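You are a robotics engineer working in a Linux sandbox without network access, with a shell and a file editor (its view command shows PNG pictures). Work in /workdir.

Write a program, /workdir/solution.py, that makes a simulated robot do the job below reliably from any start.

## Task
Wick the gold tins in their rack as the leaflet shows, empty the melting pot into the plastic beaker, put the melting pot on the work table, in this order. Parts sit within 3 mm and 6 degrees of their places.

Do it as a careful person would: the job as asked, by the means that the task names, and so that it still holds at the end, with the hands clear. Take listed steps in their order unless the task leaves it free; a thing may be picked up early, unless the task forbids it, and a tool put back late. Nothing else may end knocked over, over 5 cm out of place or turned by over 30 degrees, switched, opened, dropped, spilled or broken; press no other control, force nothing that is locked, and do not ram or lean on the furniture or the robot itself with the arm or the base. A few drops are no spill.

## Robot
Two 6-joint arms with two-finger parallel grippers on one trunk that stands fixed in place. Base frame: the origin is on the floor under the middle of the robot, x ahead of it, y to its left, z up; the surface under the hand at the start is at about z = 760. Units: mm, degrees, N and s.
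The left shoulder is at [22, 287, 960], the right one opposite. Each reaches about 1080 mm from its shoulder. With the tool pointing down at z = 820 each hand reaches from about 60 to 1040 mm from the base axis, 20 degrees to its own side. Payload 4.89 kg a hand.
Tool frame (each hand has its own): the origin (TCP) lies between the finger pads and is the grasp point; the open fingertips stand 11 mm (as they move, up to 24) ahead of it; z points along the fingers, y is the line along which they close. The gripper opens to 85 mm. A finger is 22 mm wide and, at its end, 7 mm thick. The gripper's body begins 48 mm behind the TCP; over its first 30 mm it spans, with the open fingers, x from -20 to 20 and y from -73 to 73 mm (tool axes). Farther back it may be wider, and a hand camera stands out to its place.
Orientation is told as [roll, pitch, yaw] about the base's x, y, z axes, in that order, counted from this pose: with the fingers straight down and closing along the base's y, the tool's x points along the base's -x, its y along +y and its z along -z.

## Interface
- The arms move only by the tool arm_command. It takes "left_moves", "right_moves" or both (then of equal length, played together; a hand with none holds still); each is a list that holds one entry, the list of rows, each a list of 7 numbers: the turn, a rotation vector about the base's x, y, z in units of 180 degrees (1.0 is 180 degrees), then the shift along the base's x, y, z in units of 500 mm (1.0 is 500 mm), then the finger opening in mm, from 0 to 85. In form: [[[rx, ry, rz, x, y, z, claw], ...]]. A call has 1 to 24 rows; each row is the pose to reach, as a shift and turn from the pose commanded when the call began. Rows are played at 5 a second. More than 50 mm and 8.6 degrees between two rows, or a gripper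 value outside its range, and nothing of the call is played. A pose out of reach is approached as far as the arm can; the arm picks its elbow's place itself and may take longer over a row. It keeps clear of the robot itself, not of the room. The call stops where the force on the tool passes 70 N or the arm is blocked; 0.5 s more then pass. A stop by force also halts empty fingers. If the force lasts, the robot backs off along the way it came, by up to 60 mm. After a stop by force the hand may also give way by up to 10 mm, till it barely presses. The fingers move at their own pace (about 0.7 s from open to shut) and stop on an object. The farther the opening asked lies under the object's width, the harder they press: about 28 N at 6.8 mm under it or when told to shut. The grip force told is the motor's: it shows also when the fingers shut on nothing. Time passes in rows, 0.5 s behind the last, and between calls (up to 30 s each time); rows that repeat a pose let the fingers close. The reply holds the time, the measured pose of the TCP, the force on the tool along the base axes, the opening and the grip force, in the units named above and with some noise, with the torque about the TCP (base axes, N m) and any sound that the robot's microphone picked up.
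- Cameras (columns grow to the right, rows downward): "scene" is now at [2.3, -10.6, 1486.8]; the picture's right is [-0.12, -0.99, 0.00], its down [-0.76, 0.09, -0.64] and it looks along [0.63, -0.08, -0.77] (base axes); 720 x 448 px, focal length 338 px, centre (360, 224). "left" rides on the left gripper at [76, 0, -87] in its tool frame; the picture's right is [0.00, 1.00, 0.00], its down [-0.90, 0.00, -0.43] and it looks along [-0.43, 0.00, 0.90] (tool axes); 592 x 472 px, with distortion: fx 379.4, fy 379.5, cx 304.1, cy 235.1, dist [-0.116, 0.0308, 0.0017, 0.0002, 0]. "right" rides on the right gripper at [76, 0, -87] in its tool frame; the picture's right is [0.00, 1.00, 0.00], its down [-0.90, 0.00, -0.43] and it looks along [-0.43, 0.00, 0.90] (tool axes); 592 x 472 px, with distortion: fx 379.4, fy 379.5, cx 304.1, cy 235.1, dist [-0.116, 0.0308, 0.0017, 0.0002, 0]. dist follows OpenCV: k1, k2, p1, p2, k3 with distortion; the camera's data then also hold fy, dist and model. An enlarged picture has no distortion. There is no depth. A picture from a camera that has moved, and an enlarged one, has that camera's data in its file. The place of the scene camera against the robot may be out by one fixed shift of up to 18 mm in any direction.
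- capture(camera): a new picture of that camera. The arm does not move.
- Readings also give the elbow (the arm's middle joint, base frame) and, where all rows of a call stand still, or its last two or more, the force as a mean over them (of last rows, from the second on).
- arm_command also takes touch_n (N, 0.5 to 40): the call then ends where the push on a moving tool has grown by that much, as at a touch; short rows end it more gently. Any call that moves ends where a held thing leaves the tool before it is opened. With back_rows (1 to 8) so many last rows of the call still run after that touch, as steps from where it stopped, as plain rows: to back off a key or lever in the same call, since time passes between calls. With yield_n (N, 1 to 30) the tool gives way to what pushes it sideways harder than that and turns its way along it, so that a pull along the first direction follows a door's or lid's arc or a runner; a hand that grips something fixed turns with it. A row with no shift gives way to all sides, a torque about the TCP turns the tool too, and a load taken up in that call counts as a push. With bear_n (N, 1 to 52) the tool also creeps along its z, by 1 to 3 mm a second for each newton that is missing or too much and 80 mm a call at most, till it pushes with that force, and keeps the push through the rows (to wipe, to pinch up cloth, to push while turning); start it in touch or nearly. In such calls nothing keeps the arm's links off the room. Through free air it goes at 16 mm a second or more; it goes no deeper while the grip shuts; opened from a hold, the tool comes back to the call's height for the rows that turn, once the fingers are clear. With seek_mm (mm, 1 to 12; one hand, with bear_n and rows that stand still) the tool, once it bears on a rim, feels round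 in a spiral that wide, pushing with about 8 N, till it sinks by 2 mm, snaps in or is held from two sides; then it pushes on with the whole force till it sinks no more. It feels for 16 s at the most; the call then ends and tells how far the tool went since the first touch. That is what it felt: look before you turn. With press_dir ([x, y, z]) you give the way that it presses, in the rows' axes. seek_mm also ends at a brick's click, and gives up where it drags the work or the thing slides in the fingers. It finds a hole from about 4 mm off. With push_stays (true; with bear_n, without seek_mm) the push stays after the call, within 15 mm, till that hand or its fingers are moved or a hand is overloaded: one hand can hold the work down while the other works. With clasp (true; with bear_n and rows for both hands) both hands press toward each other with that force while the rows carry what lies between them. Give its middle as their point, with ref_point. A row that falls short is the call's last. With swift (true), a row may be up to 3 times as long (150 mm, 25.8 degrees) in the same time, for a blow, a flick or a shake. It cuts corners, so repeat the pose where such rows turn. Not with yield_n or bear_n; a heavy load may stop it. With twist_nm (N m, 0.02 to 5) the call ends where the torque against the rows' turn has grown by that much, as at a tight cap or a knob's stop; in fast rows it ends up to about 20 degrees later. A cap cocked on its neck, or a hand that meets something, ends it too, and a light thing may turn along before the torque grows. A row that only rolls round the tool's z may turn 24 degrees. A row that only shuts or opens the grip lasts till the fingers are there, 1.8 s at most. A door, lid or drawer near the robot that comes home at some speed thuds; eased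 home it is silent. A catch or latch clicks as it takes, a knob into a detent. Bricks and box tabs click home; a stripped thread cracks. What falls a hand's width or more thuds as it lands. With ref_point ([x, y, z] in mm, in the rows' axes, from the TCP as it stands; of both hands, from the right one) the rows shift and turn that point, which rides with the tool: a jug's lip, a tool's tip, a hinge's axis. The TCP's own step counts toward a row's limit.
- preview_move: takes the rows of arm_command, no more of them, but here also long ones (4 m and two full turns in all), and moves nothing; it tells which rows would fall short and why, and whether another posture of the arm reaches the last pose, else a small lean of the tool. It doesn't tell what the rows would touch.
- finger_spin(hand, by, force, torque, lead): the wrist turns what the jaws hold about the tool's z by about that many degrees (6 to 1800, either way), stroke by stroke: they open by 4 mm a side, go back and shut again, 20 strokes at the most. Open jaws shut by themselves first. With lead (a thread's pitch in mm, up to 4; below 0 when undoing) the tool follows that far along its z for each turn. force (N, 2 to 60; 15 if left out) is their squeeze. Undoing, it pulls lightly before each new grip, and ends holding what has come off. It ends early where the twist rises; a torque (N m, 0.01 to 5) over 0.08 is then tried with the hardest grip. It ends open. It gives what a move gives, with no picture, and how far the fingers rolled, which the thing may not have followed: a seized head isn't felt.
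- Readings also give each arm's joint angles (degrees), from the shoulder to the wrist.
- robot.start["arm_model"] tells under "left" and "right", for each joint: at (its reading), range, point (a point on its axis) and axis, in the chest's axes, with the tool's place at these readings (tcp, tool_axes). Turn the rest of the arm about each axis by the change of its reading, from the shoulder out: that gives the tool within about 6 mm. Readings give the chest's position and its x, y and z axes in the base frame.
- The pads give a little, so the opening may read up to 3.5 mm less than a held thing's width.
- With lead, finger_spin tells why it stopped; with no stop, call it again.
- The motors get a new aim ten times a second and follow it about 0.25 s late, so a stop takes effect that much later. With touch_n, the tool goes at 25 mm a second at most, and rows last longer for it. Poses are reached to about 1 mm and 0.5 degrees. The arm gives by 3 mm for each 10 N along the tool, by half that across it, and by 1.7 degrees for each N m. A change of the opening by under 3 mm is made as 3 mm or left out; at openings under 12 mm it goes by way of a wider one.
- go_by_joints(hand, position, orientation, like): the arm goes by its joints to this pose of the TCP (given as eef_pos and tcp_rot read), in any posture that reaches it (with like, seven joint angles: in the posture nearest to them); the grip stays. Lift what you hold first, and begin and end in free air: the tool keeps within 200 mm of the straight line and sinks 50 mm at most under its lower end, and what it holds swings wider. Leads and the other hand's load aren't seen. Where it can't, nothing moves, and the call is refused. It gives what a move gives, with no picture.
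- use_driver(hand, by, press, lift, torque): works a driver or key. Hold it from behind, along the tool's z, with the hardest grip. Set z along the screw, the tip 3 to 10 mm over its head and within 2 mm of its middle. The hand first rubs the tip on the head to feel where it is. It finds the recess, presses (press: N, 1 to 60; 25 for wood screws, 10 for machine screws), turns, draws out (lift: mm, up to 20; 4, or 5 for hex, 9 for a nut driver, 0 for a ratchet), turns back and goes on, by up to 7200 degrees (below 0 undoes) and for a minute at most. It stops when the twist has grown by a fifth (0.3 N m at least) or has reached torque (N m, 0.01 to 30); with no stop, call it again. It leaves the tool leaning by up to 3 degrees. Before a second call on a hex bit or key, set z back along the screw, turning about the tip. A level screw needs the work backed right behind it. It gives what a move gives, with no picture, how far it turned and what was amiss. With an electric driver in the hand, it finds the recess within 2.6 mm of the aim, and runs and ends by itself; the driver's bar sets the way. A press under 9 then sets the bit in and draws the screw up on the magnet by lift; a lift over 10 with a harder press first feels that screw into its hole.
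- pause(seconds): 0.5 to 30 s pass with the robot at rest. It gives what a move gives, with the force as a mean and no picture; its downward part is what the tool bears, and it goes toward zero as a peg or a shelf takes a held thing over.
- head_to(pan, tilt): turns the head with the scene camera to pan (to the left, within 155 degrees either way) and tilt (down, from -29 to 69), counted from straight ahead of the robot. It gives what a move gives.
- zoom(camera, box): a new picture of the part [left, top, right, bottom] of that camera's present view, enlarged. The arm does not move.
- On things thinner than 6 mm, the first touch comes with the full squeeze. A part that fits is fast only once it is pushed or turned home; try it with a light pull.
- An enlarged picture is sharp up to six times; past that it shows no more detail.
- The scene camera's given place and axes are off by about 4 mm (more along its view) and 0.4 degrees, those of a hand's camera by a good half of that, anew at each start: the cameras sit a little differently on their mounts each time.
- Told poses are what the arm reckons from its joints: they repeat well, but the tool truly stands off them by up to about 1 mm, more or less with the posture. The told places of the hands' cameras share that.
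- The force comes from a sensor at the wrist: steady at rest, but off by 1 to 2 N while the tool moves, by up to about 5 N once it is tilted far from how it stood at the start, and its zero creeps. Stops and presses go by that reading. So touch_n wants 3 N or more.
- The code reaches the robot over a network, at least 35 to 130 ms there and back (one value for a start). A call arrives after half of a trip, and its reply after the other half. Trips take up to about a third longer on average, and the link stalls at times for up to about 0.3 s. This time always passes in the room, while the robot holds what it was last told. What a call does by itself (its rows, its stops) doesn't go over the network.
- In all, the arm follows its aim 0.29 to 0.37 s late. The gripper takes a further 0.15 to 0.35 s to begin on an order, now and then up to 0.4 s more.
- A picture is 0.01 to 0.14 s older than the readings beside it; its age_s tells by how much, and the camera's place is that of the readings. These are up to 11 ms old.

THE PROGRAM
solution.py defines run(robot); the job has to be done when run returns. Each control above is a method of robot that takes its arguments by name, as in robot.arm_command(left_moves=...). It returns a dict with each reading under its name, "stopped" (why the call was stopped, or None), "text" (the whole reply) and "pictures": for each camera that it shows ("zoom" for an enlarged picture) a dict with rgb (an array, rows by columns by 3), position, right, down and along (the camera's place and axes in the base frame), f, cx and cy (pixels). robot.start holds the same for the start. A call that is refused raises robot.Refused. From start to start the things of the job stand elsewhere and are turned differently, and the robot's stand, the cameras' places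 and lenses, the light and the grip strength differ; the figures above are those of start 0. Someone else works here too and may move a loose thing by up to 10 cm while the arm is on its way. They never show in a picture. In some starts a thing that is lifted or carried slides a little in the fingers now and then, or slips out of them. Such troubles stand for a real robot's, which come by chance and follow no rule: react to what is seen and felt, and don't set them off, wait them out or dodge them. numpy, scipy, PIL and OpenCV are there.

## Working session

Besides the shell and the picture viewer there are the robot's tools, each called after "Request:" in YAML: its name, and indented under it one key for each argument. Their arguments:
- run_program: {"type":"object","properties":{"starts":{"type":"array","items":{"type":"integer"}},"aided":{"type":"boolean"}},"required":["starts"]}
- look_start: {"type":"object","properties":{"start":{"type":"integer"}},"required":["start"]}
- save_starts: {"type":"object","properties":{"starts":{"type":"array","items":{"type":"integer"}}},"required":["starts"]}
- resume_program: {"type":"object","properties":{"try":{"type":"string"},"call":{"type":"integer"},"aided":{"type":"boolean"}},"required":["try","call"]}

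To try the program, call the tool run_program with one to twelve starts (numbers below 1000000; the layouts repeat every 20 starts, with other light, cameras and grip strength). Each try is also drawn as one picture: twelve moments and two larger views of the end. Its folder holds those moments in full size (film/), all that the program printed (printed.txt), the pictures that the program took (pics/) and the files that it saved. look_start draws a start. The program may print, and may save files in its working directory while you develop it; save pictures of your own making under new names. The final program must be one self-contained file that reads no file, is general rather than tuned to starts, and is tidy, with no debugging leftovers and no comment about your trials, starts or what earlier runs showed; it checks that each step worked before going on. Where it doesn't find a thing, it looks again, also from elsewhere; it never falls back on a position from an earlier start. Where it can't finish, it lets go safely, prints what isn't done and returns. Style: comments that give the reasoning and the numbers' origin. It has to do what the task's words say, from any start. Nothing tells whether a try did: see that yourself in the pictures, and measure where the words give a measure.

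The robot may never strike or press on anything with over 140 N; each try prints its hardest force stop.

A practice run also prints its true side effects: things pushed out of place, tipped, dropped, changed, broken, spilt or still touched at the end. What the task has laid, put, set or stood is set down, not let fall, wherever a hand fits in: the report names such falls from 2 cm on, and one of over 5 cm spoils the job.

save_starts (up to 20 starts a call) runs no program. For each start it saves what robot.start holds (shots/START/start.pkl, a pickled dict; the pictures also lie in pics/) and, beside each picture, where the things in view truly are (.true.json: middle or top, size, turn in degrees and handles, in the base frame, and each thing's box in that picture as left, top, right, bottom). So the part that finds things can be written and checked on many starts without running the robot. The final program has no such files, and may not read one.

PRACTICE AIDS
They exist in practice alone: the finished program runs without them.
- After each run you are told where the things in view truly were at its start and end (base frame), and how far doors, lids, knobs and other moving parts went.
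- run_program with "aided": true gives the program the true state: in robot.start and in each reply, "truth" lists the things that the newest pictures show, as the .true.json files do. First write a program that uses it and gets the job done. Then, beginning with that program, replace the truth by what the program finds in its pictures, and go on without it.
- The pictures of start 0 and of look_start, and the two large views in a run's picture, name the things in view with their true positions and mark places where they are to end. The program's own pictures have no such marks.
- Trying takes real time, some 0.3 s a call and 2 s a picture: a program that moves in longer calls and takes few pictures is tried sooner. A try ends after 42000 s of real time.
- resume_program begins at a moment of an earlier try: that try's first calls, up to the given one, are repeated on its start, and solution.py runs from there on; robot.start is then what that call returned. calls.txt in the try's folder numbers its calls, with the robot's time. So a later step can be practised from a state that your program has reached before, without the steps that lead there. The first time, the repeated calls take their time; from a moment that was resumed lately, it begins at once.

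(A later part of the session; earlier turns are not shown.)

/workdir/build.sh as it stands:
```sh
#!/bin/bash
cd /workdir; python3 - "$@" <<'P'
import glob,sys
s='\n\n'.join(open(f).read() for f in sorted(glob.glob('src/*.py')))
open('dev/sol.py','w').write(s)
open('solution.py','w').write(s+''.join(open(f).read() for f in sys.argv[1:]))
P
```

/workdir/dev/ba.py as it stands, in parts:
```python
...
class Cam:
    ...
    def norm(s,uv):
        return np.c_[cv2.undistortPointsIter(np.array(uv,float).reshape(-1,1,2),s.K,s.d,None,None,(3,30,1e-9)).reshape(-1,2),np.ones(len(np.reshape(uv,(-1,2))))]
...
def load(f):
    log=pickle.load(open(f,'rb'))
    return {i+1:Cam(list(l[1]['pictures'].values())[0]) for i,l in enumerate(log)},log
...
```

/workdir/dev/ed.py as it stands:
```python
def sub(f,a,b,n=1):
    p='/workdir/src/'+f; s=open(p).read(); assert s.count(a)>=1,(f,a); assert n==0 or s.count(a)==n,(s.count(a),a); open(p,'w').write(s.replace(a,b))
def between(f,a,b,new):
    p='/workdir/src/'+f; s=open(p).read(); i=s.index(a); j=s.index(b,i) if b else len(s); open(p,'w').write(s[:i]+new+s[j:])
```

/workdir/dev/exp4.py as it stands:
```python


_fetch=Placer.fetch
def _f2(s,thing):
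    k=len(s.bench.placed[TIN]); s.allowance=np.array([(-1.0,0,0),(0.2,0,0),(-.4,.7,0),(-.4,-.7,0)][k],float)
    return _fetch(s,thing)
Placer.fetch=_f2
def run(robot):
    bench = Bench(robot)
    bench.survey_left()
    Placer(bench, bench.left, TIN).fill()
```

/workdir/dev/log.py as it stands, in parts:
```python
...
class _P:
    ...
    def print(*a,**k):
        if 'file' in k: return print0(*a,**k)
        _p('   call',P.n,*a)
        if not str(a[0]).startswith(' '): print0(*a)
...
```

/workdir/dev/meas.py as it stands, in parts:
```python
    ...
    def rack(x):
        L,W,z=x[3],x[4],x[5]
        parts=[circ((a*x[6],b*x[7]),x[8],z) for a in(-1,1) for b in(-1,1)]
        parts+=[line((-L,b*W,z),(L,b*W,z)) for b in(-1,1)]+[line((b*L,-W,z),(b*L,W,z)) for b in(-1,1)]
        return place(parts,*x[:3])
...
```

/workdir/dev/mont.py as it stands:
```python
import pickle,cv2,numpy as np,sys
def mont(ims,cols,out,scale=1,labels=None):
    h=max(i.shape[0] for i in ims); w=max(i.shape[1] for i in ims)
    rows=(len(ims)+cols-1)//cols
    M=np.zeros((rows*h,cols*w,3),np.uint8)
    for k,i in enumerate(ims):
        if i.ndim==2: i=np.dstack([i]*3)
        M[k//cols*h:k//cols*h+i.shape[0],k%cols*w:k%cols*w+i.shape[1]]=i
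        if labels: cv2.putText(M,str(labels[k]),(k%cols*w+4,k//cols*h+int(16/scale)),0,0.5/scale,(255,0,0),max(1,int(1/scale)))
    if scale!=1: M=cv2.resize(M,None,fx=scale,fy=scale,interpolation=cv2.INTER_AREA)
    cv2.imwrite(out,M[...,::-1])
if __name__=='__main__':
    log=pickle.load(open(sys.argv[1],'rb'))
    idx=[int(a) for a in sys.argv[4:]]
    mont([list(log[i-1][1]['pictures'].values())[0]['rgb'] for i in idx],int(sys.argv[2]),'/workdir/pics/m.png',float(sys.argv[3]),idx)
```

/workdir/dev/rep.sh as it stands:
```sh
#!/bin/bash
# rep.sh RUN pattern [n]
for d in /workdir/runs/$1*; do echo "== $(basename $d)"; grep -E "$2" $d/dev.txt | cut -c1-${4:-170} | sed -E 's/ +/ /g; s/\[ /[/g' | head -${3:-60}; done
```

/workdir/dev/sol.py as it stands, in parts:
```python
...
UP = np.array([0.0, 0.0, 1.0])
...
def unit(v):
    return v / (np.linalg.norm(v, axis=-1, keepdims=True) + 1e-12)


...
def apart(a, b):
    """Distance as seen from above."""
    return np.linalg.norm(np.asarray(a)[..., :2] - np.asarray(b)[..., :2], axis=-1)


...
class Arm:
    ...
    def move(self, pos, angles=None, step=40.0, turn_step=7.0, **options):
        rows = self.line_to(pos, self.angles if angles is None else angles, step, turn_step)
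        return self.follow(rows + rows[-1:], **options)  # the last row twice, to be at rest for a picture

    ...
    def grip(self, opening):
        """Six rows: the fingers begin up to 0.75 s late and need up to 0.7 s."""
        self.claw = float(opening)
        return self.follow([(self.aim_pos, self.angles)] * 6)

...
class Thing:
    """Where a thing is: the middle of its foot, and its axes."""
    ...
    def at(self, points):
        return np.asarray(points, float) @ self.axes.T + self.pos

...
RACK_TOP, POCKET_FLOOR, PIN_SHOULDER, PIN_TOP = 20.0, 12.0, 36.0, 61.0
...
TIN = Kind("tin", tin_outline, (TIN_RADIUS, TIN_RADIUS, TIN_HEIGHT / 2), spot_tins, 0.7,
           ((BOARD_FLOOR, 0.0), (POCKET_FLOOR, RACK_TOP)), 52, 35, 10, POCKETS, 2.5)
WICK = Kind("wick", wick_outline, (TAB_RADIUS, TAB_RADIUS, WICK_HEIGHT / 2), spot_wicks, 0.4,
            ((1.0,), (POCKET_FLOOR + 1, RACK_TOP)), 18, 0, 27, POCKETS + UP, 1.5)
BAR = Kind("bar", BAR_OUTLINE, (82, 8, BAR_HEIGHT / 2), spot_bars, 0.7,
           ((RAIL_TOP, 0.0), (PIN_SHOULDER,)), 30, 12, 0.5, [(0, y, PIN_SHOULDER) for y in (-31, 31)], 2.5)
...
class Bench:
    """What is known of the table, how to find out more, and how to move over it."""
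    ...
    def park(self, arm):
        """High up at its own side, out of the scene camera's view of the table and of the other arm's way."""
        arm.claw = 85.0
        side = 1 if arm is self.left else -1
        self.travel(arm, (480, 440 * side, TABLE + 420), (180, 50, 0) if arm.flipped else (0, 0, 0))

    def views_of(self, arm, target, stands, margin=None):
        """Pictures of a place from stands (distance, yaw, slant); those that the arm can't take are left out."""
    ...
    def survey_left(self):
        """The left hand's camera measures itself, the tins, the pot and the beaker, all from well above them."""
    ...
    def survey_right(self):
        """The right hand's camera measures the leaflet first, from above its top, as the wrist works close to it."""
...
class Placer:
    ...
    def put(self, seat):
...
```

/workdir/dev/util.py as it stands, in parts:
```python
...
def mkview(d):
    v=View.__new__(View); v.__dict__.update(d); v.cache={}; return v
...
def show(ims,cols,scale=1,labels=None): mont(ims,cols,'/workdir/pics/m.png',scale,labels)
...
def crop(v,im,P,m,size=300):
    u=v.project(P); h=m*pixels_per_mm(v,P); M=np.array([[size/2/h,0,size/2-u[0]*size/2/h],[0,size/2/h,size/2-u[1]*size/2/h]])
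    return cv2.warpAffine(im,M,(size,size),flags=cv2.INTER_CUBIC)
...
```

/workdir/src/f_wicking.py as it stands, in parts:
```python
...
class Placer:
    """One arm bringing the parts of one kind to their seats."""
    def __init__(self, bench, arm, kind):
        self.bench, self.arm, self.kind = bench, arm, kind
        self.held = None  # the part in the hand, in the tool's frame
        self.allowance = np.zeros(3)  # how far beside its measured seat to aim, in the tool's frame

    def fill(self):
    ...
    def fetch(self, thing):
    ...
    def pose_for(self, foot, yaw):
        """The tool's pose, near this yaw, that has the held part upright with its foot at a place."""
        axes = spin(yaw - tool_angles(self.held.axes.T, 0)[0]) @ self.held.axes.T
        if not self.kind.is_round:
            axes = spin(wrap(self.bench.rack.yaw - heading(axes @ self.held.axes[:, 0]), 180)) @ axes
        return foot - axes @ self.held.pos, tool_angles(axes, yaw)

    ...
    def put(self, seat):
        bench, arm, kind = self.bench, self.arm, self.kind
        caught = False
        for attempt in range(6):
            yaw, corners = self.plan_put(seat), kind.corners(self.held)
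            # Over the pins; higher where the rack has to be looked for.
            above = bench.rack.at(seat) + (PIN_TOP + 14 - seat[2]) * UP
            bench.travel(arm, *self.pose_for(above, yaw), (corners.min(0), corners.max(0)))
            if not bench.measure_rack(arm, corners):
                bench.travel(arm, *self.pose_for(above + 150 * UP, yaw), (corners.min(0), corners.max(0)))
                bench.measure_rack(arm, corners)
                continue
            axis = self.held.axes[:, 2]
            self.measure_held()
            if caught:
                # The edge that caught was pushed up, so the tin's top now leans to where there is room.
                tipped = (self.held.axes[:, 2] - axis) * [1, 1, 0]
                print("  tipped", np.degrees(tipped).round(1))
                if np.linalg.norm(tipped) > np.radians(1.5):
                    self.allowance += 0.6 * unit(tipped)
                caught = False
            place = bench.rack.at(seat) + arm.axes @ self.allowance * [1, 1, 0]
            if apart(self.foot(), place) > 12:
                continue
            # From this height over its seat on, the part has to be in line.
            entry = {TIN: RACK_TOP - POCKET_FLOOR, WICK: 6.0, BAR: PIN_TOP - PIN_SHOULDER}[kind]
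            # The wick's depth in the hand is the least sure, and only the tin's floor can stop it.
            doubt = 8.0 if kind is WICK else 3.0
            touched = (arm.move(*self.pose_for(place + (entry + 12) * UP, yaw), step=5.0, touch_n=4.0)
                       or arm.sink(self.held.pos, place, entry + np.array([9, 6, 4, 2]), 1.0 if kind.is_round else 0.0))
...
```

```bash
cd /workdir; dev/rep.sh 023 "put|tipped|lost|Trouble:|STOP" 40 150
```

```text
== 023_start10
 call 36 put tin allow [-1. 0. 0.] tool [-1. -0.15] [-0.96 -0.01] high -0.1 [-0.5 -0.1 1.3] 37.5 7.3 [30. 0.2 0.3] True
 call 56 put tin allow [0.2 0. 0. ] tool [0.21 0.11] [-0.01 0.1 ] high 0.0 [0.1 0.1 0.4] 37.5 7.4 [30. 0.2 -1. ] True
 call 76 put tin allow [-0.4 0.7 0. ] tool [-0.52 0.54] [-1.02 0.75] high -0.4 [-0.3 -0.1 0.6] 37.5 7.2 [-45. -1.5 -0.5] True
 call 96 put tin allow [-0.4 -0.7 0. ] tool [-0.66 -0.78] [-0.87 -0.57] high -0.5 [-0.2 0.3 0.2] 36.3 4.2 [-45. -2. -0.1] True
== 023_start11
 call 36 put tin allow [-1. 0. 0.] tool [-1.18 -0.27] [-0.99 -0.27] high 0.2 [0.1 0.1 1. ] 37.4 4.9 [15. -0.4 0.2] True
 call 56 put tin allow [0.2 0. 0. ] tool [0.2 -0.12] [0.49 0.02] high -2.0 [-0.1 0. 0.9] 36.8 3.0 [15. 0.5 -0.8] True
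 call 76 put tin allow [-0.4 0.7 0. ] tool [-0.62 1.05] [-0.51 0.66] high 5.8 [-0.4 -0.2 0.5] 38.1 6.9 [30. 0.1 -0.5] True
 call 80 tipped [1.5 -1.3 0. ]
 call 86 put tin allow [0.05 0.31 0. ] tool [0.04 -0.3 ] [-0.09 -0.18] high -1.1 [0. 0. 0.3] 37.4 6.9 [30. 1.1 -1. ] True
 call 106 put tin allow [-0.4 -0.7 0. ] tool [-0.37 -0.34] [-0.48 -0.75] high -0.4 [0.1 -0.1 0.6] 37.4 5.1 [30. -0.5 -0.3] True
== 023_start12
 call 36 put tin allow [-1. 0. 0.] tool [-0.68 0.08] [-0.95 0.16] high 0.0 [0.4 -0.5 0.7] 36.8 6.7 [30. -0.8 0. ] True
 call 56 put tin allow [0.2 0. 0. ] tool [0.17 -0.03] [-0.04 -0.26] high 0.1 [0.3 0.3 0.4] 36.8 6.8 [30. -0.5 -0.1] True
 call 76 put tin allow [-0.4 0.7 0. ] tool [-0.31 1.02] [-0.14 0.92] high -0.3 [0.7 -0.5 0.7] 36.8 6.2 [-30. -0.8 0.7] True
 call 96 put tin allow [-0.4 -0.7 0. ] tool [-0.55 -1.51] [-0.23 -0.77] high 7.1 [0.7 0.2 0.3] 36.8 7.4 [-30. -1.7 -0.5] True
 call 100 tipped [-2.2 1.6 0. ]
 call 106 put tin allow [-0.88 -0.35 0. ] tool [-1.23 -0.32] [-0.91 -0.16] high 6.3 [0.6 -0.2 0.6] 36.8 6.1 [-30. -3.2 1.3] True
 call 110 tipped [2.4 0.1 -0. ]
 call 116 put tin allow [-0.28 -0.32 0. ] tool [-0.06 -0.5 ] [-0.46 -0.39] high 0.5 [1.1 -0.4 0.8] 36.8 6.0 [-30. -0.4 1.2] True
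== 023_start13
 call 36 put tin allow [-1. 0. 0.] tool [-0.98 0.04] [-0.84 0.18] high 0.5 [0.9 0.4 1. ] 37.6 12.3 [45. -0.6 0.9] True
 call 56 put tin allow [0.2 0. 0. ] tool [0.24 -0.11] [0.22 0.11] high 6.0 [1.3 0.5 0.4] 36.4 5.7 [120. -0.9 -0.9] True
 call 60 tipped [-1.7 -0.1 0. ]
 call 66 put tin allow [-0.4 -0.02 0. ] tool [-0.27 -0.23] [-0.64 0.02] high -0.2 [0.8 0.7 0.6] 36.4 5.9 [120. -2.3 0.3] True
 call 77 lost the fingers missed a tin [512. 129.1 865.9]
 call 92 t201 STOP stopped in row 8 (left hand): the held thing left the tool; the commanded pose is now the measured one
 call 92 lost the left hand lost its load [519. 47.5 866.5]
 call 116 put tin allow [-0.4 0.7 0. ] tool [-0.36 0.78] [-0.19 0.68] high 0.3 [0.5 0.6 0. ] 37.6 11.6 [60. -0.1 1.3] True
 call 136 put tin allow [-0.4 -0.7 0. ] tool [-0.36 -0.86] [-0.55 -0.74] high 6.1 [1.2 0.8 0.9] 37.6 10.2 [120. -1.3 -0.8] True
 call 140 tipped [0. 0. -0.]
 call 146 put tin allow [-0.4 -0.7 0. ] tool [-0.34 -1.15] [-0.42 -0.62] high 6.0 [1.4 0.3 0.2] 37.6 9.9 [120. -0.8 -0.5] True
 call 150 tipped [-0.1 0.2 0. ]
 call 156 put tin allow [-0.4 -0.7 0. ] tool [-0.62 -0.56] [-0.57 -0.65] high 6.7 [0.6 0.3 1.2] 37.6 10.0 [120. -0.2 1.3] True
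 call 160 tipped [0. -0. -0.]
 call 166 put tin allow [-0.4 -0.7 0. ] tool [-0.6 -0.82] [-0.47 -0.69] high 6.5 [0. 0.8 1. ] 37.6 10.2 [120. -0.3 0.6] True
 call 170 tipped [0. 0.1 -0. ]
 call 176 put tin allow [-0.4 -0.7 0. ] tool [-0.36 -1.03] [-0.39 -0.59] high 5.8 [0.9 0.1 -0.2] 37.6 9.3 [120. -0.3 -0.4] True
 call 180 tipped [-0.1 1. 0. ]
 call 186 put tin allow [-0.4 -0.7 0. ] tool [-0.26 -0.78] [-0.28 -0.64] high 6.2 [1. 0.5 0.5] 37.6 9.9 [120. -0.7 1. ] True
 self.put(seat)
 File "solution.py", line 1342, in put
<run_path>.Trouble: a tin won't go into its place
== 023_start4
 call 36 put tin allow [-1. 0. 0.] tool [-1.16 -0.12] [-1.02 0.17] high 0.3 [-0.2 0.3 0.9] 37.7 5.5 [45. -0.1 -0.2] True
 call 56 put tin allow [0.2 0. 0. ] tool [0.86 0.3 ] [0.23 0.16] high 6.4 [-0.5 -0.3 0.5] 37.7 7.1 [45. 0.1 1. ] True
 call 60 tipped [-6.2 -0.5 0. ]
 call 66 put tin allow [-0.4 -0.05 0. ] tool [-0.49 -0.19] [-0.42 -0.12] high 0.3 [-0.5 0. 0.7] 37.7 6.3 [45. -7.2 -1.3] True
 call 86 put tin allow [-0.4 0.7 0. ] tool [0.31 0.96] [0.69 1.12] high 0.1 [-0.2 0.2 0.7] 37.7 6.6 [-30. -0.5 1.3] True
 call 106 put tin allow [-0.4 -0.7 0. ] tool [-0.3 -0.71] [-0.68 -0.37] high 0.0 [-0.6 -0.1 0.6] 37.7 6.3 [-30. 0.2 0.6] True
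== 023_start7
 call 27 t86 STOP stopped in row 8 (left hand): the held thing left the tool; the commanded pose is now the measured one
 call 27 lost the left hand lost its load [511.7 188.9 866. ]
 call 51 put tin allow [-1. 0. 0.] tool [-0.82 -0.17] [-1.02 -0.52] high 0.1 [-0.1 0.6 0.2] 37.6 7.1 [60. -0.6 -0.2] True
 call 71 put tin allow [0.2 0. 0. ] tool [-0.11 -0.17] [-0.32 -0.1 ] high 6.1 [-0.4 0.3 0.2] 37.9 7.4 [135. 0.6 -0.6] True
 call 75 tipped [-3.2 -0. 0. ]
 call 81 put tin allow [-0.4 -0. 0. ] tool [-0.44 0.1 ] [-0.44 0.1 ] high 0.5 [-0.3 -0.3 0.5] 37.9 7.2 [135. -4.1 0.8] True
 call 101 put tin allow [-0.4 0.7 0. ] tool [-0.66 0.79] [-0.59 1.01] high 6.5 [-0.9 0.8 -0.1] 36.8 5.5 [135. -0.6 1.1] True
 call 105 tipped [-0.5 -0.7 -0. ]
 call 111 put tin allow [-0.4 0.7 0. ] tool [-0.87 0.37] [-0.38 0.3 ] high 0.7 [-0.2 0.1 0.2] 36.8 5.9 [135. -1.4 0.1] True
 call 131 put tin allow [-0.4 -0.7 0. ] tool [-0.49 -0.55] [-0.35 -0.27] high 5.8 [-0.6 0. 0.3] 36.8 5.8 [135. 0.7 -0.1] True
 call 135 tipped [-0.7 0.5 0. ]
 call 141 put tin allow [-0.4 -0.7 0. ] tool [-0.36 -0.66] [-0.57 -0.44] high 6.3 [0. -0.1 0. ] 36.8 5.1 [135. -1.5 0.3] True
 call 145 tipped [-1.5 0.7 0. ]
 call 151 put tin allow [-0.95 -0.45 0. ] tool [-0.92 -0.57] [-1.27 -0.5 ] high 0.0 [-0.2 -0.1 0.8] 36.8 5.4 [135. -2.9 1. ] True
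== 023_start8
 call 36 put tin allow [-1. 0. 0.] tool [-1.08 -0.32] [-1.33 -0.46] high 0.4 [-0.8 0.2 -0.3] 37.7 6.8 [75. -0.1 0.6] True
 call 56 put tin allow [0.2 0. 0. ] tool [0.83 -0.18] [0.77 -0.49] high -0.2 [-0.3 0. -0.1] 37.1 5.4 [-30. -0. -1.1] True
 call 76 put tin allow [-0.4 0.7 0. ] tool [-0.53 1.01] [-0.22 0.94] high -0.0 [0.1 0.3 0.2] 37.7 7.9 [-30. 0.2 0.1] True
 call 96 put tin allow [-0.4 -0.7 0. ] tool [-0.33 -1.14] [-0.38 -1.23] high 6.2 [-0.5 0.2 1.2] 37.7 7.8 [-30. 0.8 -0.2] True
 call 100 tipped [-0.1 0.8 0. ]
 call 106 put tin allow [-0.4 -0.7 0. ] tool [-0.51 -0.59] [-0.3 -0.82] high -0.1 [-0.3 0. 0.7] 37.7 7.0 [-30. -0.1 1.1] True
== 023_start9
 call 26 lost the fingers missed a tin [533. 47.2 866. ]
 call 50 put tin allow [-1. 0. 0.] tool [-1.28 -0. ] [-0.57 -0.06] high 4.8 [0. 0.1 0. ] 37.7 10.3 [45. -0.9 -0.6] True
 call 54 tipped [6.5 0.3 0. ]
 call 60 put tin allow [-0.4 0.02 0. ] tool [-0.6 0.04] [-0.39 0.06] high 0.1 [-0.7 -0.7 0.7] 37.7 10.8 [45. 6.3 1.1] True
 call 80 put tin allow [0.2 0. 0. ] tool [0.31 -0.12] [0.1 -0.48] high 0.3 [0.2 0.7 0.6] 36.7 5.5 [45. -1.5 0.5] True
 call 102 put tin allow [-0.4 0.7 0. ] tool [-0.63 0.81] [-0.91 0.81] high -0.0 [0.6 0. 0.3] 37.7 9.1 [45. -0.5 -0.4] True
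 call 122 put tin allow [-0.4 -0.7 0. ] tool [-0.2 -0.81] [0.02 -0.88] high 0.2 [0.4 0.1 0.4] 36.7 5.4 [45. -0.5 -0.1] True
```

```bash
cd /workdir; ls -l --time-style=full-iso runs/023*/dev.txt | awk '{print $7,$9}'; for s in 7 13 9; do echo == $s; grep -B3 -A9 " lost " runs/023_start$s/dev.txt | grep -v rack | cut -c1-130 | sed -E 's/ +/ /g; s/\[ /[/g'; done; grep -iE "slid|slip|left the tool" runs/01[5-7]*/dev.txt | cut -c1-200 | head
```

```text
22:05:11.408748883 runs/023_start10/dev.txt
22:05:13.096748945 runs/023_start11/dev.txt
22:06:06.356750891 runs/023_start12/dev.txt
22:08:27.796207291 runs/023_start13/dev.txt
22:05:45.184750117 runs/023_start4/dev.txt
22:07:21.456753636 runs/023_start7/dev.txt
22:05:48.776750249 runs/023_start8/dev.txt
22:06:10.264751034 runs/023_start9/dev.txt
== 7
14 t45 find_pot POT_OUTLINE [863.91 351.9 896.55] d [-0.78 -1.79 0.92] rot [0. 0. -0.8] s0.64
22 t76 fetch tin_outline [511.58 188.89 763.17] d [-0.31 0.68 0. ] rot [0. 0. 0.] s0.93
 call 27 t86 STOP stopped in row 8 (left hand): the held thing left the tool; the commanded pose is now the measured one
 call 27 lost the left hand lost its load [511.7 188.9 866. ]
23 t103 measure tin_outline [439.73 260.55 764.46] d [0.53 0.4 -0.17] rot [0. 0. 0.] s0.86
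24 t103 measure tin_outline [511.67 260.45 764.21] d [-0.03 0.3 -0.42] rot [0. 0. 0.] s0.80
25 t103 measure tin_outline [428.56 201.78 764.01] d [0.61 0.38 -0.63] rot [0. 0. 0.] s0.66
32 t103 measure tin_outline [511.4 189.16 764.01] d [0.95 0.26 -0.62] rot [0. 0. 0.] s0.73
33 t103 measure tin_outline [511.7 260.47 764.16] d [-1.25 -0.93 3.52] rot [0. 0. 0.] s0.80
34 t103 measure tin_outline [511.4 189.16 763.99] d [-0.3 1.51 3.36] rot [0. 0. 0.] s0.72
35 t103 measure tin_outline [439.75 260.57 764.39] d [-0.7 -0.83 3.75] rot [0. 0. 0.] s0.86
36 t103 measure tin_outline [428.58 201.78 764. ] d [-0.62 0.38 3.36] rot [0. 0. 0.] s0.67
43 t107 fetch tin_outline [511.22 189.5 764.01] d [-0.18 0.34 0. ] rot [0. 0. 0.] s0.93
== 13
63 t155 inspect TIN_RIM [494.82 -133.4 771.49] d [0.68 0.14 0. ] rot [-0.5 -1. 0. ] s0.99
64 t158 fetch tin_outline [511.81 129.66 762.98] d [-0.45 0.46 0. ] rot [0. 0. 0.] s0.93
 call 77 grip 35.2 0.0 [120 0 0]
 call 77 lost the fingers missed a tin [512. 129.1 865.9]
65 t188 measure tin_outline [519.06 47.55 763.61] d [0.81 -1.55 -0.3 ] rot [0. 0. 0.] s0.78
66 t188 measure tin_outline [440.01 126.72 763.42] d [0.51 0.12 -0.49] rot [0. 0. 0.] s0.78
67 t188 measure tin_outline [519.07 47.53 763.59] d [-0.43 2.18 3.69] rot [0. 0. 0.] s0.78
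68 t188 measure tin_outline [440.05 126.74 763.38] d [-0.7 -1.11 3.48] rot [0. 0. 0.] s0.77
69 t191 fetch tin_outline [519.28 47.79 763.59] d [0.21 0.26 0. ] rot [0. 0. 0.] s0.90
 call 92 t201 STOP stopped in row 8 (left hand): the held thing left the tool; the commanded pose is now the measured one
 call 92 lost the left hand lost its load [519. 47.5 866.5]
70 t218 measure tin_outline [440.16 126.75 764.02] d [-0.09 0.5 0.11] rot [0. 0. 0.] s0.86
71 t218 measure tin_outline [516.79 53.86 763.44] d [0.29 0.11 -0.46] rot [0. 0. 0.] s0.81
72 t218 measure tin_outline [516.79 53.87 763.43] d [-0.96 0.12 3.53] rot [0. 0. 0.] s0.81
73 t218 measure tin_outline [440.17 126.76 763.99] d [-0.08 -0.74 4.08] rot [0. 0. 0.] s0.86
74 t218 measure tin_outline [550.86 -127.82 780.61] d [-0.64 -0.32 0.7 ] rot [0. 0. 0.] s0.29
81 t222 fetch tin_outline [517. 54.19 763.43] d [0.21 0.31 0. ] rot [0. 0. 0.] s0.88
 call 107 grip 37.6 11.9 [60 0 0]
87 t235 measure_held held_tin_outline [-0.21 0.03 33.58] d [0.26 0.03 0.21] rot [0.2 0.3 -0. ] s1.00
== 9
14 t46 find_pot POT_OUTLINE [886.05 210.63 894.52] d [-0.11 -1.25 0.34] rot [0. 0. -0.1] s0.64
22 t76 fetch tin_outline [533.36 47.35 762.97] d [0.26 0.07 0. ] rot [0. 0. 0.] s0.92
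 call 26 grip 52.3 0.0 [30 0 0]
 call 26 lost the fingers missed a tin [533. 47.2 866. ]
23 t101 measure tin_outline [465.03 122.59 763.45] d [-0.47 0.39 0.27] rot [0. 0. 0.] s0.90
24 t101 measure tin_outline [536.79 118.86 763.16] d [0.04 0.41 -0.02] rot [0. 0. 0.] s0.87
25 t101 measure tin_outline [506.27 61.39 763.43] d [-0.48 0.44 0.25] rot [0. 0. 0.] s0.83
26 t101 measure tin_outline [461.13 50.9 763.14] d [0.63 -0.05 -0.04] rot [0. 0. 0.] s0.80
27 t101 measure tin_outline [465.01 122.59 763.4 ] d [-0.49 0.39 4.22] rot [0. 0. 0.] s0.89
28 t101 measure tin_outline [536.8 118.86 763.16] d [-1.2 -0.84 3.97] rot [0. 0. 0.] s0.87
29 t101 measure tin_outline [506.28 61.4 763.38] d [-0.47 0.45 4.2 ] rot [0. 0. 0.] s0.84
30 t101 measure tin_outline [461.14 50.9 763.09] d [-0.61 1.2 3.91] rot [0. 0. 0.] s0.80
31 t104 fetch tin_outline [506.34 61.85 763.38] d [0.06 0.46 0. ] rot [0. 0. 0.] s0.84
runs/016_start0/dev.txt:   call 124 t231 STOP stopped in row 5 (right hand): the held thing left the tool; the commanded pose is now the measured one
runs/017_start0/dev.txt:   call 31 t79 STOP stopped in row 11 (left hand): the held thing left the tool; the commanded pose is now the measured one
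```

```bash
cd /workdir/dev; python3 - <<'P'
from ed import *
between('f_wicking.py','''            if caught:''','''            place = bench.rack.at(seat) + arm''','''            if caught:
                # The edge that caught was pushed up, so the tin's top now leans to where there is room. Between
                # the pads it can hardly lean; with no lean to see, the other side in that line is tried.
                tipped = np.degrees(self.held.axes[:, 2] - axis) * [1, 2, 0]
                print("  tipped", tipped.round(1))
                allowance += 0.55 * unit(tipped) if np.linalg.norm(tipped) > 0.8 else [0, -np.copysign(0.6 + abs(allowance[1]), allowance[1]), 0]
                caught = False
''')
sub('f_wicking.py','''        self.allowance = np.zeros(3)  # how far beside its measured seat to aim, in the tool's frame
''','')
sub('f_wicking.py','self.allowance','allowance',0)
sub('f_wicking.py','''        caught = False
        for attempt''','''        # A tin has 0.8 mm of play in its pocket. Felt out, the middle of that play lies this far from where the
        # camera puts it, in the tool's frame.
        allowance, caught = np.array([-0.4, 0.1, 0]) * (kind is TIN), False
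        for attempt''')
P
cd ..; cat > dev/exp5.py <<'P'


import pickle
def run(robot):
    bench = Bench(robot); rng=np.random.default_rng(int(abs(robot.start['left_eef_pos'][0]*10)))
    bench.survey_left()
    D=[]
    def drop(arm,kind,frac,seat):
        p=Placer(bench,arm,kind); p.fetch(min(bench.loose[kind],key=lambda t:apart(t.pos,bench.rack.pos)))
        goal,angles=p.pose_for(bench.rack.at(seat)+(PIN_TOP+14-seat[2])*UP,arm.angles[0])
        arm.move(np.r_[arm.aim_pos[:2],max(goal[2],arm.aim_pos[2])]); a=arm.aim_pos; way=unit((goal-a)*[1,1,0]); at=a+frac*(goal-a)*[1,1,0]
        moving=0<frac<1
        arm.move(at-moving*30*way); arm.claw=kind.wide
        with contextlib.suppress(Lost):
            if moving: arm.move(at+50*way,step=16.)
            else: arm.grip(kind.wide)
        arm.claw=85.; mid=np.r_[at[:2],bench.table[arm]+10]
        views=bench.views_of(arm,mid,[(330,y,s) for y,s in ((-100,38),(-50,38),(0,25),(60,20))],125)
        T=robot.capture(camera=arm.name).get('truth')
        D.append((kind.name,frac,mid,[{k:x for k,x in v.__dict__.items() if k!='cache'} for v in views],T,bench.rack.pos,bench.rack.axes))
        pickle.dump(D,open('drops.pkl','wb'))
    if MODE(robot)==0:
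        for k,f in enumerate(rng.permutation([0,rng.uniform(.2,.6),rng.uniform(.6,.95),1])):
            with contextlib.suppress(Trouble,ValueError): drop(bench.left,TIN,f,TIN.seats[k])
        return
    Placer(bench, bench.left, TIN).fill()
    bench.park(bench.left)
    bench.survey_right()
    for k,f in enumerate(rng.permutation([0,rng.uniform(.2,.6),rng.uniform(.6,.95),1])):
        with contextlib.suppress(Trouble,ValueError): drop(bench.right,WICK,f,WICK.seats[k])
    for k,f in enumerate(rng.permutation([rng.uniform(0,.5),rng.uniform(.5,1)])):
        with contextlib.suppress(Trouble,ValueError): drop(bench.right,BAR,f,BAR.seats[k])
MODE=lambda robot: 1
P
./build.sh dev/exp5.py dev/log.py
```

```text
(no output)
```

Request:
run_program:
  starts: [14,15,16,17,18,19]
  aided: true

```text
start 14: the program ran to its end; ended at 452 s after 229 calls; force stops 0; side effects: none; picture: runs/024_start14/film.png
truly, at the start (base frame, mm): wicking rack middle [401.0, -23.0, 790.0], turned -86.0 degrees; gold tealight tin middle [435.0, 202.0, 773.0], turned -152.0 degrees; gold tealight tin middle [435.0, 138.0, 773.0], turned -86.0 degrees; gold tealight tin middle [358.0, 205.0, 773.0], turned -86.0 degrees; gold tealight tin middle [355.0, 131.0, 773.0], turned 59.0 degrees; tabbed wick middle [327.0, -335.0, 780.0], turned -46.0 degrees; tabbed wick middle [488.0, -224.0, 780.0], turned -59.0 degrees; tabbed wick middle [345.0, -257.0, 784.0], turned -90.0 degrees; tabbed wick middle [491.0, -291.0, 780.0], turned -30.0 degrees; wick bar middle [405.0, -235.0, 779.0], turned -90.0 degrees; wick bar middle [455.0, -235.0, 779.0], turned -90.0 degrees; melting pot middle [732.0, 324.0, 864.0], turned -109.0 degrees; plastic beaker middle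 [594.0, 129.0, 805.0], turned 57.0 degrees; work table top [715.0, -323.0, 760.0], turned -90.0 degrees; tin board middle [397.0, 171.0, 764.0], turned -86.0 degrees; wood slice coaster middle [691.0, 152.0, 765.0], turned -49.0 degrees
truly, at the end (base frame, mm): wicking rack middle [401.0, -23.0, 790.0], turned -86.0 degrees; gold tealight tin middle [368.0, 7.0, 781.0], turned -150.0 degrees; gold tealight tin middle [373.0, -56.0, 781.0], turned 169.0 degrees; gold tealight tin middle [429.0, 10.0, 781.0], turned -87.0 degrees; gold tealight tin middle [434.0, -52.0, 781.0], turned 89.0 degrees; tabbed wick middle [339.0, -227.0, 787.0], turned -46.0 degrees; tabbed wick middle [488.0, -224.0, 780.0], turned -59.0 degrees; tabbed wick middle [389.0, -53.0, 794.0], turned 28.0 degrees; tabbed wick middle [372.0, -55.0, 793.0], turned -33.0 degrees; wick bar middle [409.0, -203.0, 780.0], turned -89.0 degrees; wick bar middle [413.0, -145.0, 786.0], turned -84.0 degrees; melting pot middle [732.0, 324.0, 864.0], turned -109.0 degrees; plastic beaker middle [594.0, 129.0, 805.0], turned 57.0 degrees; wick board middle [400.0, -235.0, 767.0], turned -90.0 degrees; paper tissue middle [631.0, -14.0, 767.0], its own corners [[635.0, 36.0, 766.0], [631.0, 36.0, 766.0], [631.0, 36.0, 767.0], [635.0, 35.0, 767.0]], 29% lying open; paper tissue middle [624.0, -2.0, 765.0], its own corners [[638.0, 46.0, 762.0], [634.0, 46.0, 762.0], [634.0, 46.0, 763.0], [638.0, 45.0, 764.0]], 28% lying open
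truly, parts that move: power strip switch turns from -12 (shut) to 12 (open) degrees: 12 at the start, 12 to 12 on the way, 12 at the end

start 15: the program ran to its end; ended at 461 s after 233 calls; force stops 0; side effects: none; picture: runs/024_start15/film.png
truly, at the start (base frame, mm): wicking rack middle [440.0, -12.0, 790.0], turned -81.0 degrees; gold tealight tin middle [465.0, 218.0, 773.0], turned -95.0 degrees; gold tealight tin middle [459.0, 146.0, 773.0], turned -95.0 degrees; gold tealight tin middle [393.0, 224.0, 773.0], turned -95.0 degrees; gold tealight tin middle [371.0, 141.0, 773.0], turned 98.0 degrees; tabbed wick middle [337.0, -135.0, 780.0], turned 12.0 degrees; tabbed wick middle [307.0, -235.0, 780.0], turned 164.0 degrees; tabbed wick middle [375.0, -135.0, 780.0], turned 15.0 degrees; tabbed wick middle [319.0, -334.0, 780.0], turned 13.0 degrees; wick bar middle [405.0, -235.0, 779.0], turned -90.0 degrees; wick bar middle [455.0, -235.0, 779.0], turned -90.0 degrees; melting pot middle [721.0, 322.0, 864.0], turned -110.0 degrees; plastic beaker middle [635.0, 116.0, 816.0], turned 5.0 degrees; work table top [715.0, -323.0, 760.0], turned -90.0 degrees; tin board middle [426.0, 185.0, 764.0], turned -95.0 degrees; wood slice coaster middle [658.0, 152.0, 765.0], turned -26.0 degrees
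truly, at the end (base frame, mm): wicking rack middle [440.0, -12.0, 790.0], turned -81.0 degrees; gold tealight tin middle [405.0, 14.0, 781.0], turned -95.0 degrees; gold tealight tin middle [414.0, -48.0, 781.0], turned -65.0 degrees; gold tealight tin middle [465.0, 23.0, 781.0], turned -96.0 degrees; gold tealight tin middle [475.0, -39.0, 781.0], turned 105.0 degrees; tabbed wick middle [337.0, -135.0, 780.0], turned 12.0 degrees; tabbed wick middle [413.0, -48.0, 793.0], turned 163.0 degrees; tabbed wick middle [439.0, -71.0, 800.0], turned 15.0 degrees; tabbed wick middle [319.0, -335.0, 780.0], turned 13.0 degrees; wick bar middle [406.0, -180.0, 779.0], turned -90.0 degrees; wick bar middle [457.0, -89.0, 787.0], turned -84.0 degrees; melting pot middle [721.0, 322.0, 864.0], turned -110.0 degrees; plastic beaker middle [635.0, 116.0, 816.0], turned 5.0 degrees; wick board middle [400.0, -235.0, 767.0], turned -90.0 degrees; fringed coaster middle [668.0, -234.0, 762.0], turned -90.0 degrees; paper tissue middle [631.0, -14.0, 767.0], its own corners [[635.0, 36.0, 766.0], [631.0, 36.0, 766.0], [631.0, 36.0, 767.0], [635.0, 35.0, 767.0]], 29% lying open
truly, parts that move: power strip switch turns from -12 (shut) to 12 (open) degrees: 12 at the start, 12 to 12 on the way, 12 at the end; heat dial turns from 0 (shut) to 180 (open) degrees: 0 at the start, 0 to 0 on the way, 0 at the end

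start 16: the program ran to its end; ended at 475 s after 244 calls; force stops 0; side effects: none; picture: runs/024_start16/film.png
truly, at the start (base frame, mm): wicking rack middle [471.0, 80.0, 790.0], turned 141.0 degrees; gold tealight tin middle [475.0, 322.0, 773.0], turned -85.0 degrees; gold tealight tin middle [482.0, 250.0, 773.0], turned -85.0 degrees; gold tealight tin middle [381.0, 331.0, 773.0], turned 68.0 degrees; gold tealight tin middle [410.0, 243.0, 773.0], turned -85.0 degrees; tabbed wick middle [357.0, -116.0, 780.0], turned 160.0 degrees; tabbed wick middle [395.0, -113.0, 784.0], turned -90.0 degrees; tabbed wick middle [389.0, -238.0, 780.0], turned -83.0 degrees; tabbed wick middle [395.0, -201.0, 784.0], turned -90.0 degrees; wick bar middle [455.0, -135.0, 779.0], turned -90.0 degrees; wick bar middle [505.0, -135.0, 779.0], turned -90.0 degrees; melting pot middle [787.0, 423.0, 864.0], turned -101.0 degrees; plastic beaker middle [602.0, 244.0, 805.0], turned 145.0 degrees; work table top [765.0, -223.0, 760.0], turned -90.0 degrees; wick board middle [450.0, -135.0, 767.0], turned -90.0 degrees
truly, at the end (base frame, mm): wicking rack middle [471.0, 80.0, 790.0], turned 141.0 degrees; gold tealight tin middle [427.0, 75.0, 781.0], turned -85.0 degrees; gold tealight tin middle [476.0, 36.0, 781.0], turned -68.0 degrees; gold tealight tin middle [466.0, 123.0, 781.0], turned -37.0 degrees; gold tealight tin middle [515.0, 85.0, 781.0], turned -86.0 degrees; tabbed wick middle [390.0, -17.0, 764.0], turned -177.0 degrees; tabbed wick middle [455.0, -12.0, 764.0], turned -130.0 degrees; tabbed wick middle [427.0, 75.0, 793.0], turned -83.0 degrees; tabbed wick middle [395.0, -201.0, 784.0], turned -90.0 degrees; wick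 bar middle [460.0, -101.0, 778.0], turned -91.0 degrees; wick bar middle [485.0, -66.0, 780.0], turned -96.0 degrees; melting pot middle [787.0, 423.0, 864.0], turned -101.0 degrees; plastic beaker middle [602.0, 244.0, 805.0], turned 145.0 degrees; wick board middle [450.0, -135.0, 767.0], turned -90.0 degrees; fringed coaster middle [718.0, -134.0, 762.0], turned -90.0 degrees; paper tissue middle [681.0, 86.0, 767.0], its own corners [[685.0, 136.0, 766.0], [681.0, 136.0, 766.0], [681.0, 136.0, 767.0], [685.0, 135.0, 767.0]], 29% lying open
truly, parts that move: power strip switch turns from -12 (shut) to 12 (open) degrees: 12 at the start, 12 to 12 on the way, 12 at the end

start 17: the program ran to its end; ended at 450 s after 229 calls; force stops 0; side effects: none; picture: runs/024_start17/film.png
truly, at the start (base frame, mm): wicking rack middle [571.0, 81.0, 790.0], turned 170.0 degrees; gold tealight tin middle [527.0, 292.0, 773.0], turned -97.0 degrees; gold tealight tin middle [518.0, 221.0, 773.0], turned -97.0 degrees; gold tealight tin middle [456.0, 302.0, 773.0], turned -97.0 degrees; gold tealight tin middle [446.0, 230.0, 773.0], turned -97.0 degrees; tabbed wick middle [412.0, -113.0, 780.0], turned -21.0 degrees; tabbed wick middle [436.0, -33.0, 780.0], turned 42.0 degrees; tabbed wick middle [412.0, -163.0, 780.0], turned 83.0 degrees; tabbed wick middle [590.0, -198.0, 780.0], turned -142.0 degrees; wick bar middle [505.0, -135.0, 779.0], turned -90.0 degrees; wick bar middle [555.0, -135.0, 779.0], turned -90.0 degrees; melting pot middle [850.0, 427.0, 864.0], turned -101.0 degrees; plastic beaker middle [620.0, 337.0, 805.0], turned -177.0 degrees; work table top [815.0, -222.0, 760.0], turned -90.0 degrees; tin board middle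 [487.0, 261.0, 764.0], turned -97.0 degrees; wick board middle [500.0, -135.0, 767.0], turned -90.0 degrees
truly, at the end (base frame, mm): wicking rack middle [571.0, 81.0, 790.0], turned 170.0 degrees; gold tealight tin middle [535.0, 57.0, 781.0], turned -128.0 degrees; gold tealight tin middle [596.0, 46.0, 781.0], turned -98.0 degrees; gold tealight tin middle [546.0, 117.0, 781.0], turned -98.0 degrees; gold tealight tin middle [607.0, 106.0, 781.0], turned -8.0 degrees; tabbed wick middle [487.0, 43.0, 784.0], turned -75.0 degrees; tabbed wick middle [436.0, -33.0, 780.0], turned 42.0 degrees; tabbed wick middle [535.0, 56.0, 793.0], turned 83.0 degrees; tabbed wick middle [592.0, -108.0, 780.0], turned -142.0 degrees; wick bar middle [518.0, -96.0, 778.0], turned -92.0 degrees; wick bar middle [565.0, -22.0, 782.0], turned -94.0 degrees; melting pot middle [850.0, 427.0, 864.0], turned -101.0 degrees; plastic beaker middle [620.0, 337.0, 805.0], turned -177.0 degrees; work table top [815.0, -222.0, 760.0], turned -90.0 degrees; wick board middle [500.0, -135.0, 767.0], turned -90.0 degrees; fringed coaster middle [768.0, -134.0, 762.0], turned -90.0 degrees
truly, parts that move: power strip switch turns from -12 (shut) to 12 (open) degrees: 12 at the start, 12 to 12 on the way, 12 at the end

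start 18: the program ran to its end; ended at 457 s after 238 calls; force stops 0; side effects: none; picture: runs/024_start18/film.png
truly, at the start (base frame, mm): wicking rack middle [509.0, 33.0, 790.0], turned -91.0 degrees; gold tealight tin middle [540.0, 260.0, 773.0], turned -88.0 degrees; gold tealight tin middle [543.0, 188.0, 773.0], turned -88.0 degrees; gold tealight tin middle [482.0, 274.0, 773.0], turned 3.0 degrees; gold tealight tin middle [471.0, 185.0, 773.0], turned -88.0 degrees; tabbed wick middle [409.0, -205.0, 780.0], turned -153.0 degrees; tabbed wick middle [475.0, -82.0, 780.0], turned -86.0 degrees; tabbed wick middle [594.0, -129.0, 780.0], turned -135.0 degrees; tabbed wick middle [445.0, -251.0, 784.0], turned -90.0 degrees; wick bar middle [505.0, -185.0, 779.0], turned -90.0 degrees; wick bar middle [555.0, -185.0, 779.0], turned -90.0 degrees; melting pot middle [813.0, 381.0, 864.0], turned -105.0 degrees; plastic beaker middle [678.0, 152.0, 805.0], turned -115.0 degrees; work table top [815.0, -272.0, 760.0], turned -90.0 degrees; tin board middle [505.0, 222.0, 764.0], turned -88.0 degrees; wick board middle [500.0, -185.0, 767.0], turned -90.0 degrees
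truly, at the end (base frame, mm): wicking rack middle [509.0, 33.0, 790.0], turned -91.0 degrees; gold tealight tin middle [539.0, 3.0, 781.0], turned -73.0 degrees; gold tealight tin middle [477.0, 3.0, 781.0], turned -73.0 degrees; gold tealight tin middle [541.0, 64.0, 781.0], turned 17.0 degrees; gold tealight tin middle [477.0, 65.0, 781.0], turned 171.0 degrees; tabbed wick middle [423.0, -162.0, 787.0], turned -153.0 degrees; tabbed wick middle [515.0, -54.0, 789.0], turned -91.0 degrees; tabbed wick middle [593.0, -129.0, 780.0], turned -135.0 degrees; tabbed wick middle [477.0, 66.0, 794.0], turned -94.0 degrees; wick bar middle [521.0, -105.0, 781.0], turned -92.0 degrees; wick bar middle [502.0, -29.0, 795.0], turned -95.0 degrees; melting pot middle [813.0, 381.0, 864.0], turned -105.0 degrees; plastic beaker middle [678.0, 152.0, 805.0], turned -115.0 degrees; work table top [815.0, -272.0, 760.0], turned -90.0 degrees; wick board middle [500.0, -185.0, 767.0], turned -90.0 degrees; tin board middle [505.0, 222.0, 764.0], turned -88.0 degrees
truly, parts that move: power strip switch turns from -12 (shut) to 12 (open) degrees: 12 at the start, 12 to 12 on the way, 12 at the end

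start 19: the program ran to its end; ended at 406 s after 203 calls; force stops 0; side effects: none; picture: runs/024_start19/film.png
truly, at the start (base frame, mm): wicking rack middle [466.0, 33.0, 790.0], turned -128.0 degrees; gold tealight tin middle [511.0, 289.0, 773.0], turned 3.0 degrees; gold tealight tin middle [536.0, 182.0, 773.0], turned -13.0 degrees; gold tealight tin middle [457.0, 273.0, 773.0], turned -92.0 degrees; gold tealight tin middle [478.0, 200.0, 773.0], turned -15.0 degrees; tabbed wick middle [542.0, -236.0, 780.0], turned -79.0 degrees; tabbed wick middle [403.0, -168.0, 784.0], turned -94.0 degrees; tabbed wick middle [363.0, -238.0, 780.0], turned -37.0 degrees; tabbed wick middle [363.0, -278.0, 780.0], turned -54.0 degrees; wick bar middle [462.0, -194.0, 779.0], turned -94.0 degrees; wick bar middle [512.0, -197.0, 779.0], turned -94.0 degrees; melting pot middle [781.0, 375.0, 864.0], turned -100.0 degrees; plastic beaker middle [664.0, 215.0, 805.0], turned 97.0 degrees; work table top [765.0, -272.0, 760.0], turned -90.0 degrees; tin board middle [492.0, 236.0, 764.0], turned -92.0 degrees; wick board middle [457.0, -193.0, 767.0], turned -94.0 degrees
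truly, at the end (base frame, mm): wicking rack middle [466.0, 33.0, 790.0], turned -128.0 degrees; gold tealight tin middle [461.0, 76.0, 781.0], turned 3.0 degrees; gold tealight tin middle [472.0, -10.0, 781.0], turned -15.0 degrees; gold tealight tin middle [510.0, 39.0, 781.0], turned -91.0 degrees; gold tealight tin middle [423.0, 27.0, 781.0], turned -30.0 degrees; tabbed wick middle [542.0, -236.0, 780.0], turned -79.0 degrees; tabbed wick middle [472.0, -10.0, 793.0], turned -94.0 degrees; tabbed wick middle [398.0, -87.0, 780.0], turned -37.0 degrees; tabbed wick middle [362.0, -279.0, 780.0], turned -54.0 degrees; wick bar middle [479.0, -91.0, 786.0], turned -98.0 degrees; wick bar middle [516.0, -212.0, 779.0], turned -94.0 degrees; melting pot middle [781.0, 375.0, 864.0], turned -100.0 degrees; plastic beaker middle [664.0, 215.0, 805.0], turned 97.0 degrees; work table top [765.0, -272.0, 760.0], turned -90.0 degrees; wick board middle [457.0, -193.0, 767.0], turned -94.0 degrees; fringed coaster middle [718.0, -184.0, 762.0], turned -90.0 degrees
truly, parts that move: power strip switch turns from -12 (shut) to 12 (open) degrees: 12 at the start, 12 to 12 on the way, 12 at the end
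```

```bash
cd /workdir
cd dev; cat > t22.py <<'P'
from util import *
def drops(run='024'):
    out=[]
    for f in sorted(glob.glob(f'/workdir/runs/{run}*/drops.pkl')):
        for kind,frac,mid,vs,T,rp,ra in pickle.load(open(f,'rb')):
            out.append((f.split('/')[-2],kind,frac,mid,[mkview(v) for v in vs],T,Thing(rp,ra)))
    return out
if __name__=='__main__':
    D=drops(); print(D[0][5][0] if isinstance(D[0][5],list) else D[0][5].keys())
    for i,(run,kind,frac,mid,vs,T,rack) in enumerate(D): print(i,run[-2:],kind,round(frac,2),mid.round(),len(vs),end=' | ')
P
python3 t22.py
```

```text
{'name': 'wicking rack', 'centre': [401.0, -23.0, 790.0], 'size': [172.0, 116.0, 61.0], 'yaw': -86.0, 'tilt': 0, 'foot_top_z': [760.0, 821.0]}
0 14 wick 0.0 [ 488. -224.  771.] 4 | 1 14 wick 0.85 [417. -29. 771.] 4 | 2 14 wick 1.0 [375. -51. 771.] 4 | 3 14 wick 0.39 [ 343. -201.  771.] 4 | 4 14 bar 0.26 [ 412. -179.  771.] 4 | 5 14 bar 0.56 [ 407. -116.  771.] 4 | 6 15 wick 0.84 [459. -54. 770.] 4 | 7 15 wick 0.0 [ 338. -135.  770.] 4 | 8 15 wick 1.0 [414. -47. 770.] 4 | 9 15 bar 0.81 [467. -51. 770.] 4 | 10 15 bar 0.36 [ 407. -158.  770.] 4 | 11 16 wick 0.78 [488.  41. 770.] 4 | 12 16 wick 0.4 [401. -19. 770.] 4 | 13 16 wick 0.0 [ 395. -201.  770.] 4 | 14 16 wick 1.0 [427.  75. 770.] 4 | 15 16 bar 0.26 [464. -74. 770.] 4 | 16 16 bar 0.5 [478. -39. 770.] 4 | 17 17 wick 0.0 [436. -33. 769.] 4 | 18 17 wick 0.8 [520.  72. 769.] 4 | 19 17 wick 0.46 [598. -77. 769.] 4 | 20 17 wick 1.0 [535.  56. 769.] 4 | 21 17 bar 0.56 [568.   2. 769.] 4 | 22 17 bar 0.35 [526. -70. 769.] 4 | 23 18 wick 0.68 [519. -24. 770.] 4 | 24 18 wick 0.0 [ 593. -128.  770.] 4 | 25 18 wick 0.33 [ 432. -135.  770.] 4 | 26 18 wick 1.0 [479.  65. 770.] 4 | 27 18 bar 0.48 [522. -79. 770.] 4 | 28 18 bar 0.85 [490.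   1. 770.] 4 | 29 19 wick 1.0 [472. -10. 770.] 4 | 30 19 wick 0.67 [403. -61. 770.] 4 | 31 19 bar 0.62 [480. -64. 770.] 4 | 32 19 bar 0.04 [ 509. -187.  770.] 4 | 
```

```bash
cd /workdir/dev; python3 - <<'P'
from t22 import *
D=drops(); ims=[]; lab=[]
for i in (1,3,6,11,12,18,23,25,26,9,21,28):
    run,kind,frac,mid,vs,T,rack=D[i]
    c=[t for t in T if kind in t['name'].split()[-1]]; t=min(c,key=lambda t:apart(t['centre'],mid))
    print(i,t['centre'],t['tilt'],t['yaw'])
    v=vs[1]; ims.append(crop(v,np.clip(v.rgb*1.15,0,255).astype(np.uint8),np.array(t['centre']),55 if kind=='wick' else 100,320)); lab.append(str(i))
show(ims,4,1,lab)
P
```

```text
1 [390.0, -67.0, 792.0] 76 -82.0
3 [339.0, -227.0, 787.0] 0 -46.0
6 [439.0, -71.0, 800.0] 0 15.0
11 [471.0, -11.0, 774.0] 131 81.0
12 [390.0, -17.0, 764.0] 100 -177.0
18 [488.0, 43.0, 784.0] 101 -75.0
23 [505.0, -42.0, 800.0] 0 -86.0
25 [423.0, -162.0, 787.0] 0 -153.0
26 [479.0, 65.0, 793.0] 0 -90.0
9 [457.0, -89.0, 787.0] 15 -84.0
21 [565.0, -22.0, 782.0] 3 -94.0
28 [502.0, -29.0, 795.0] 84 -95.0
```

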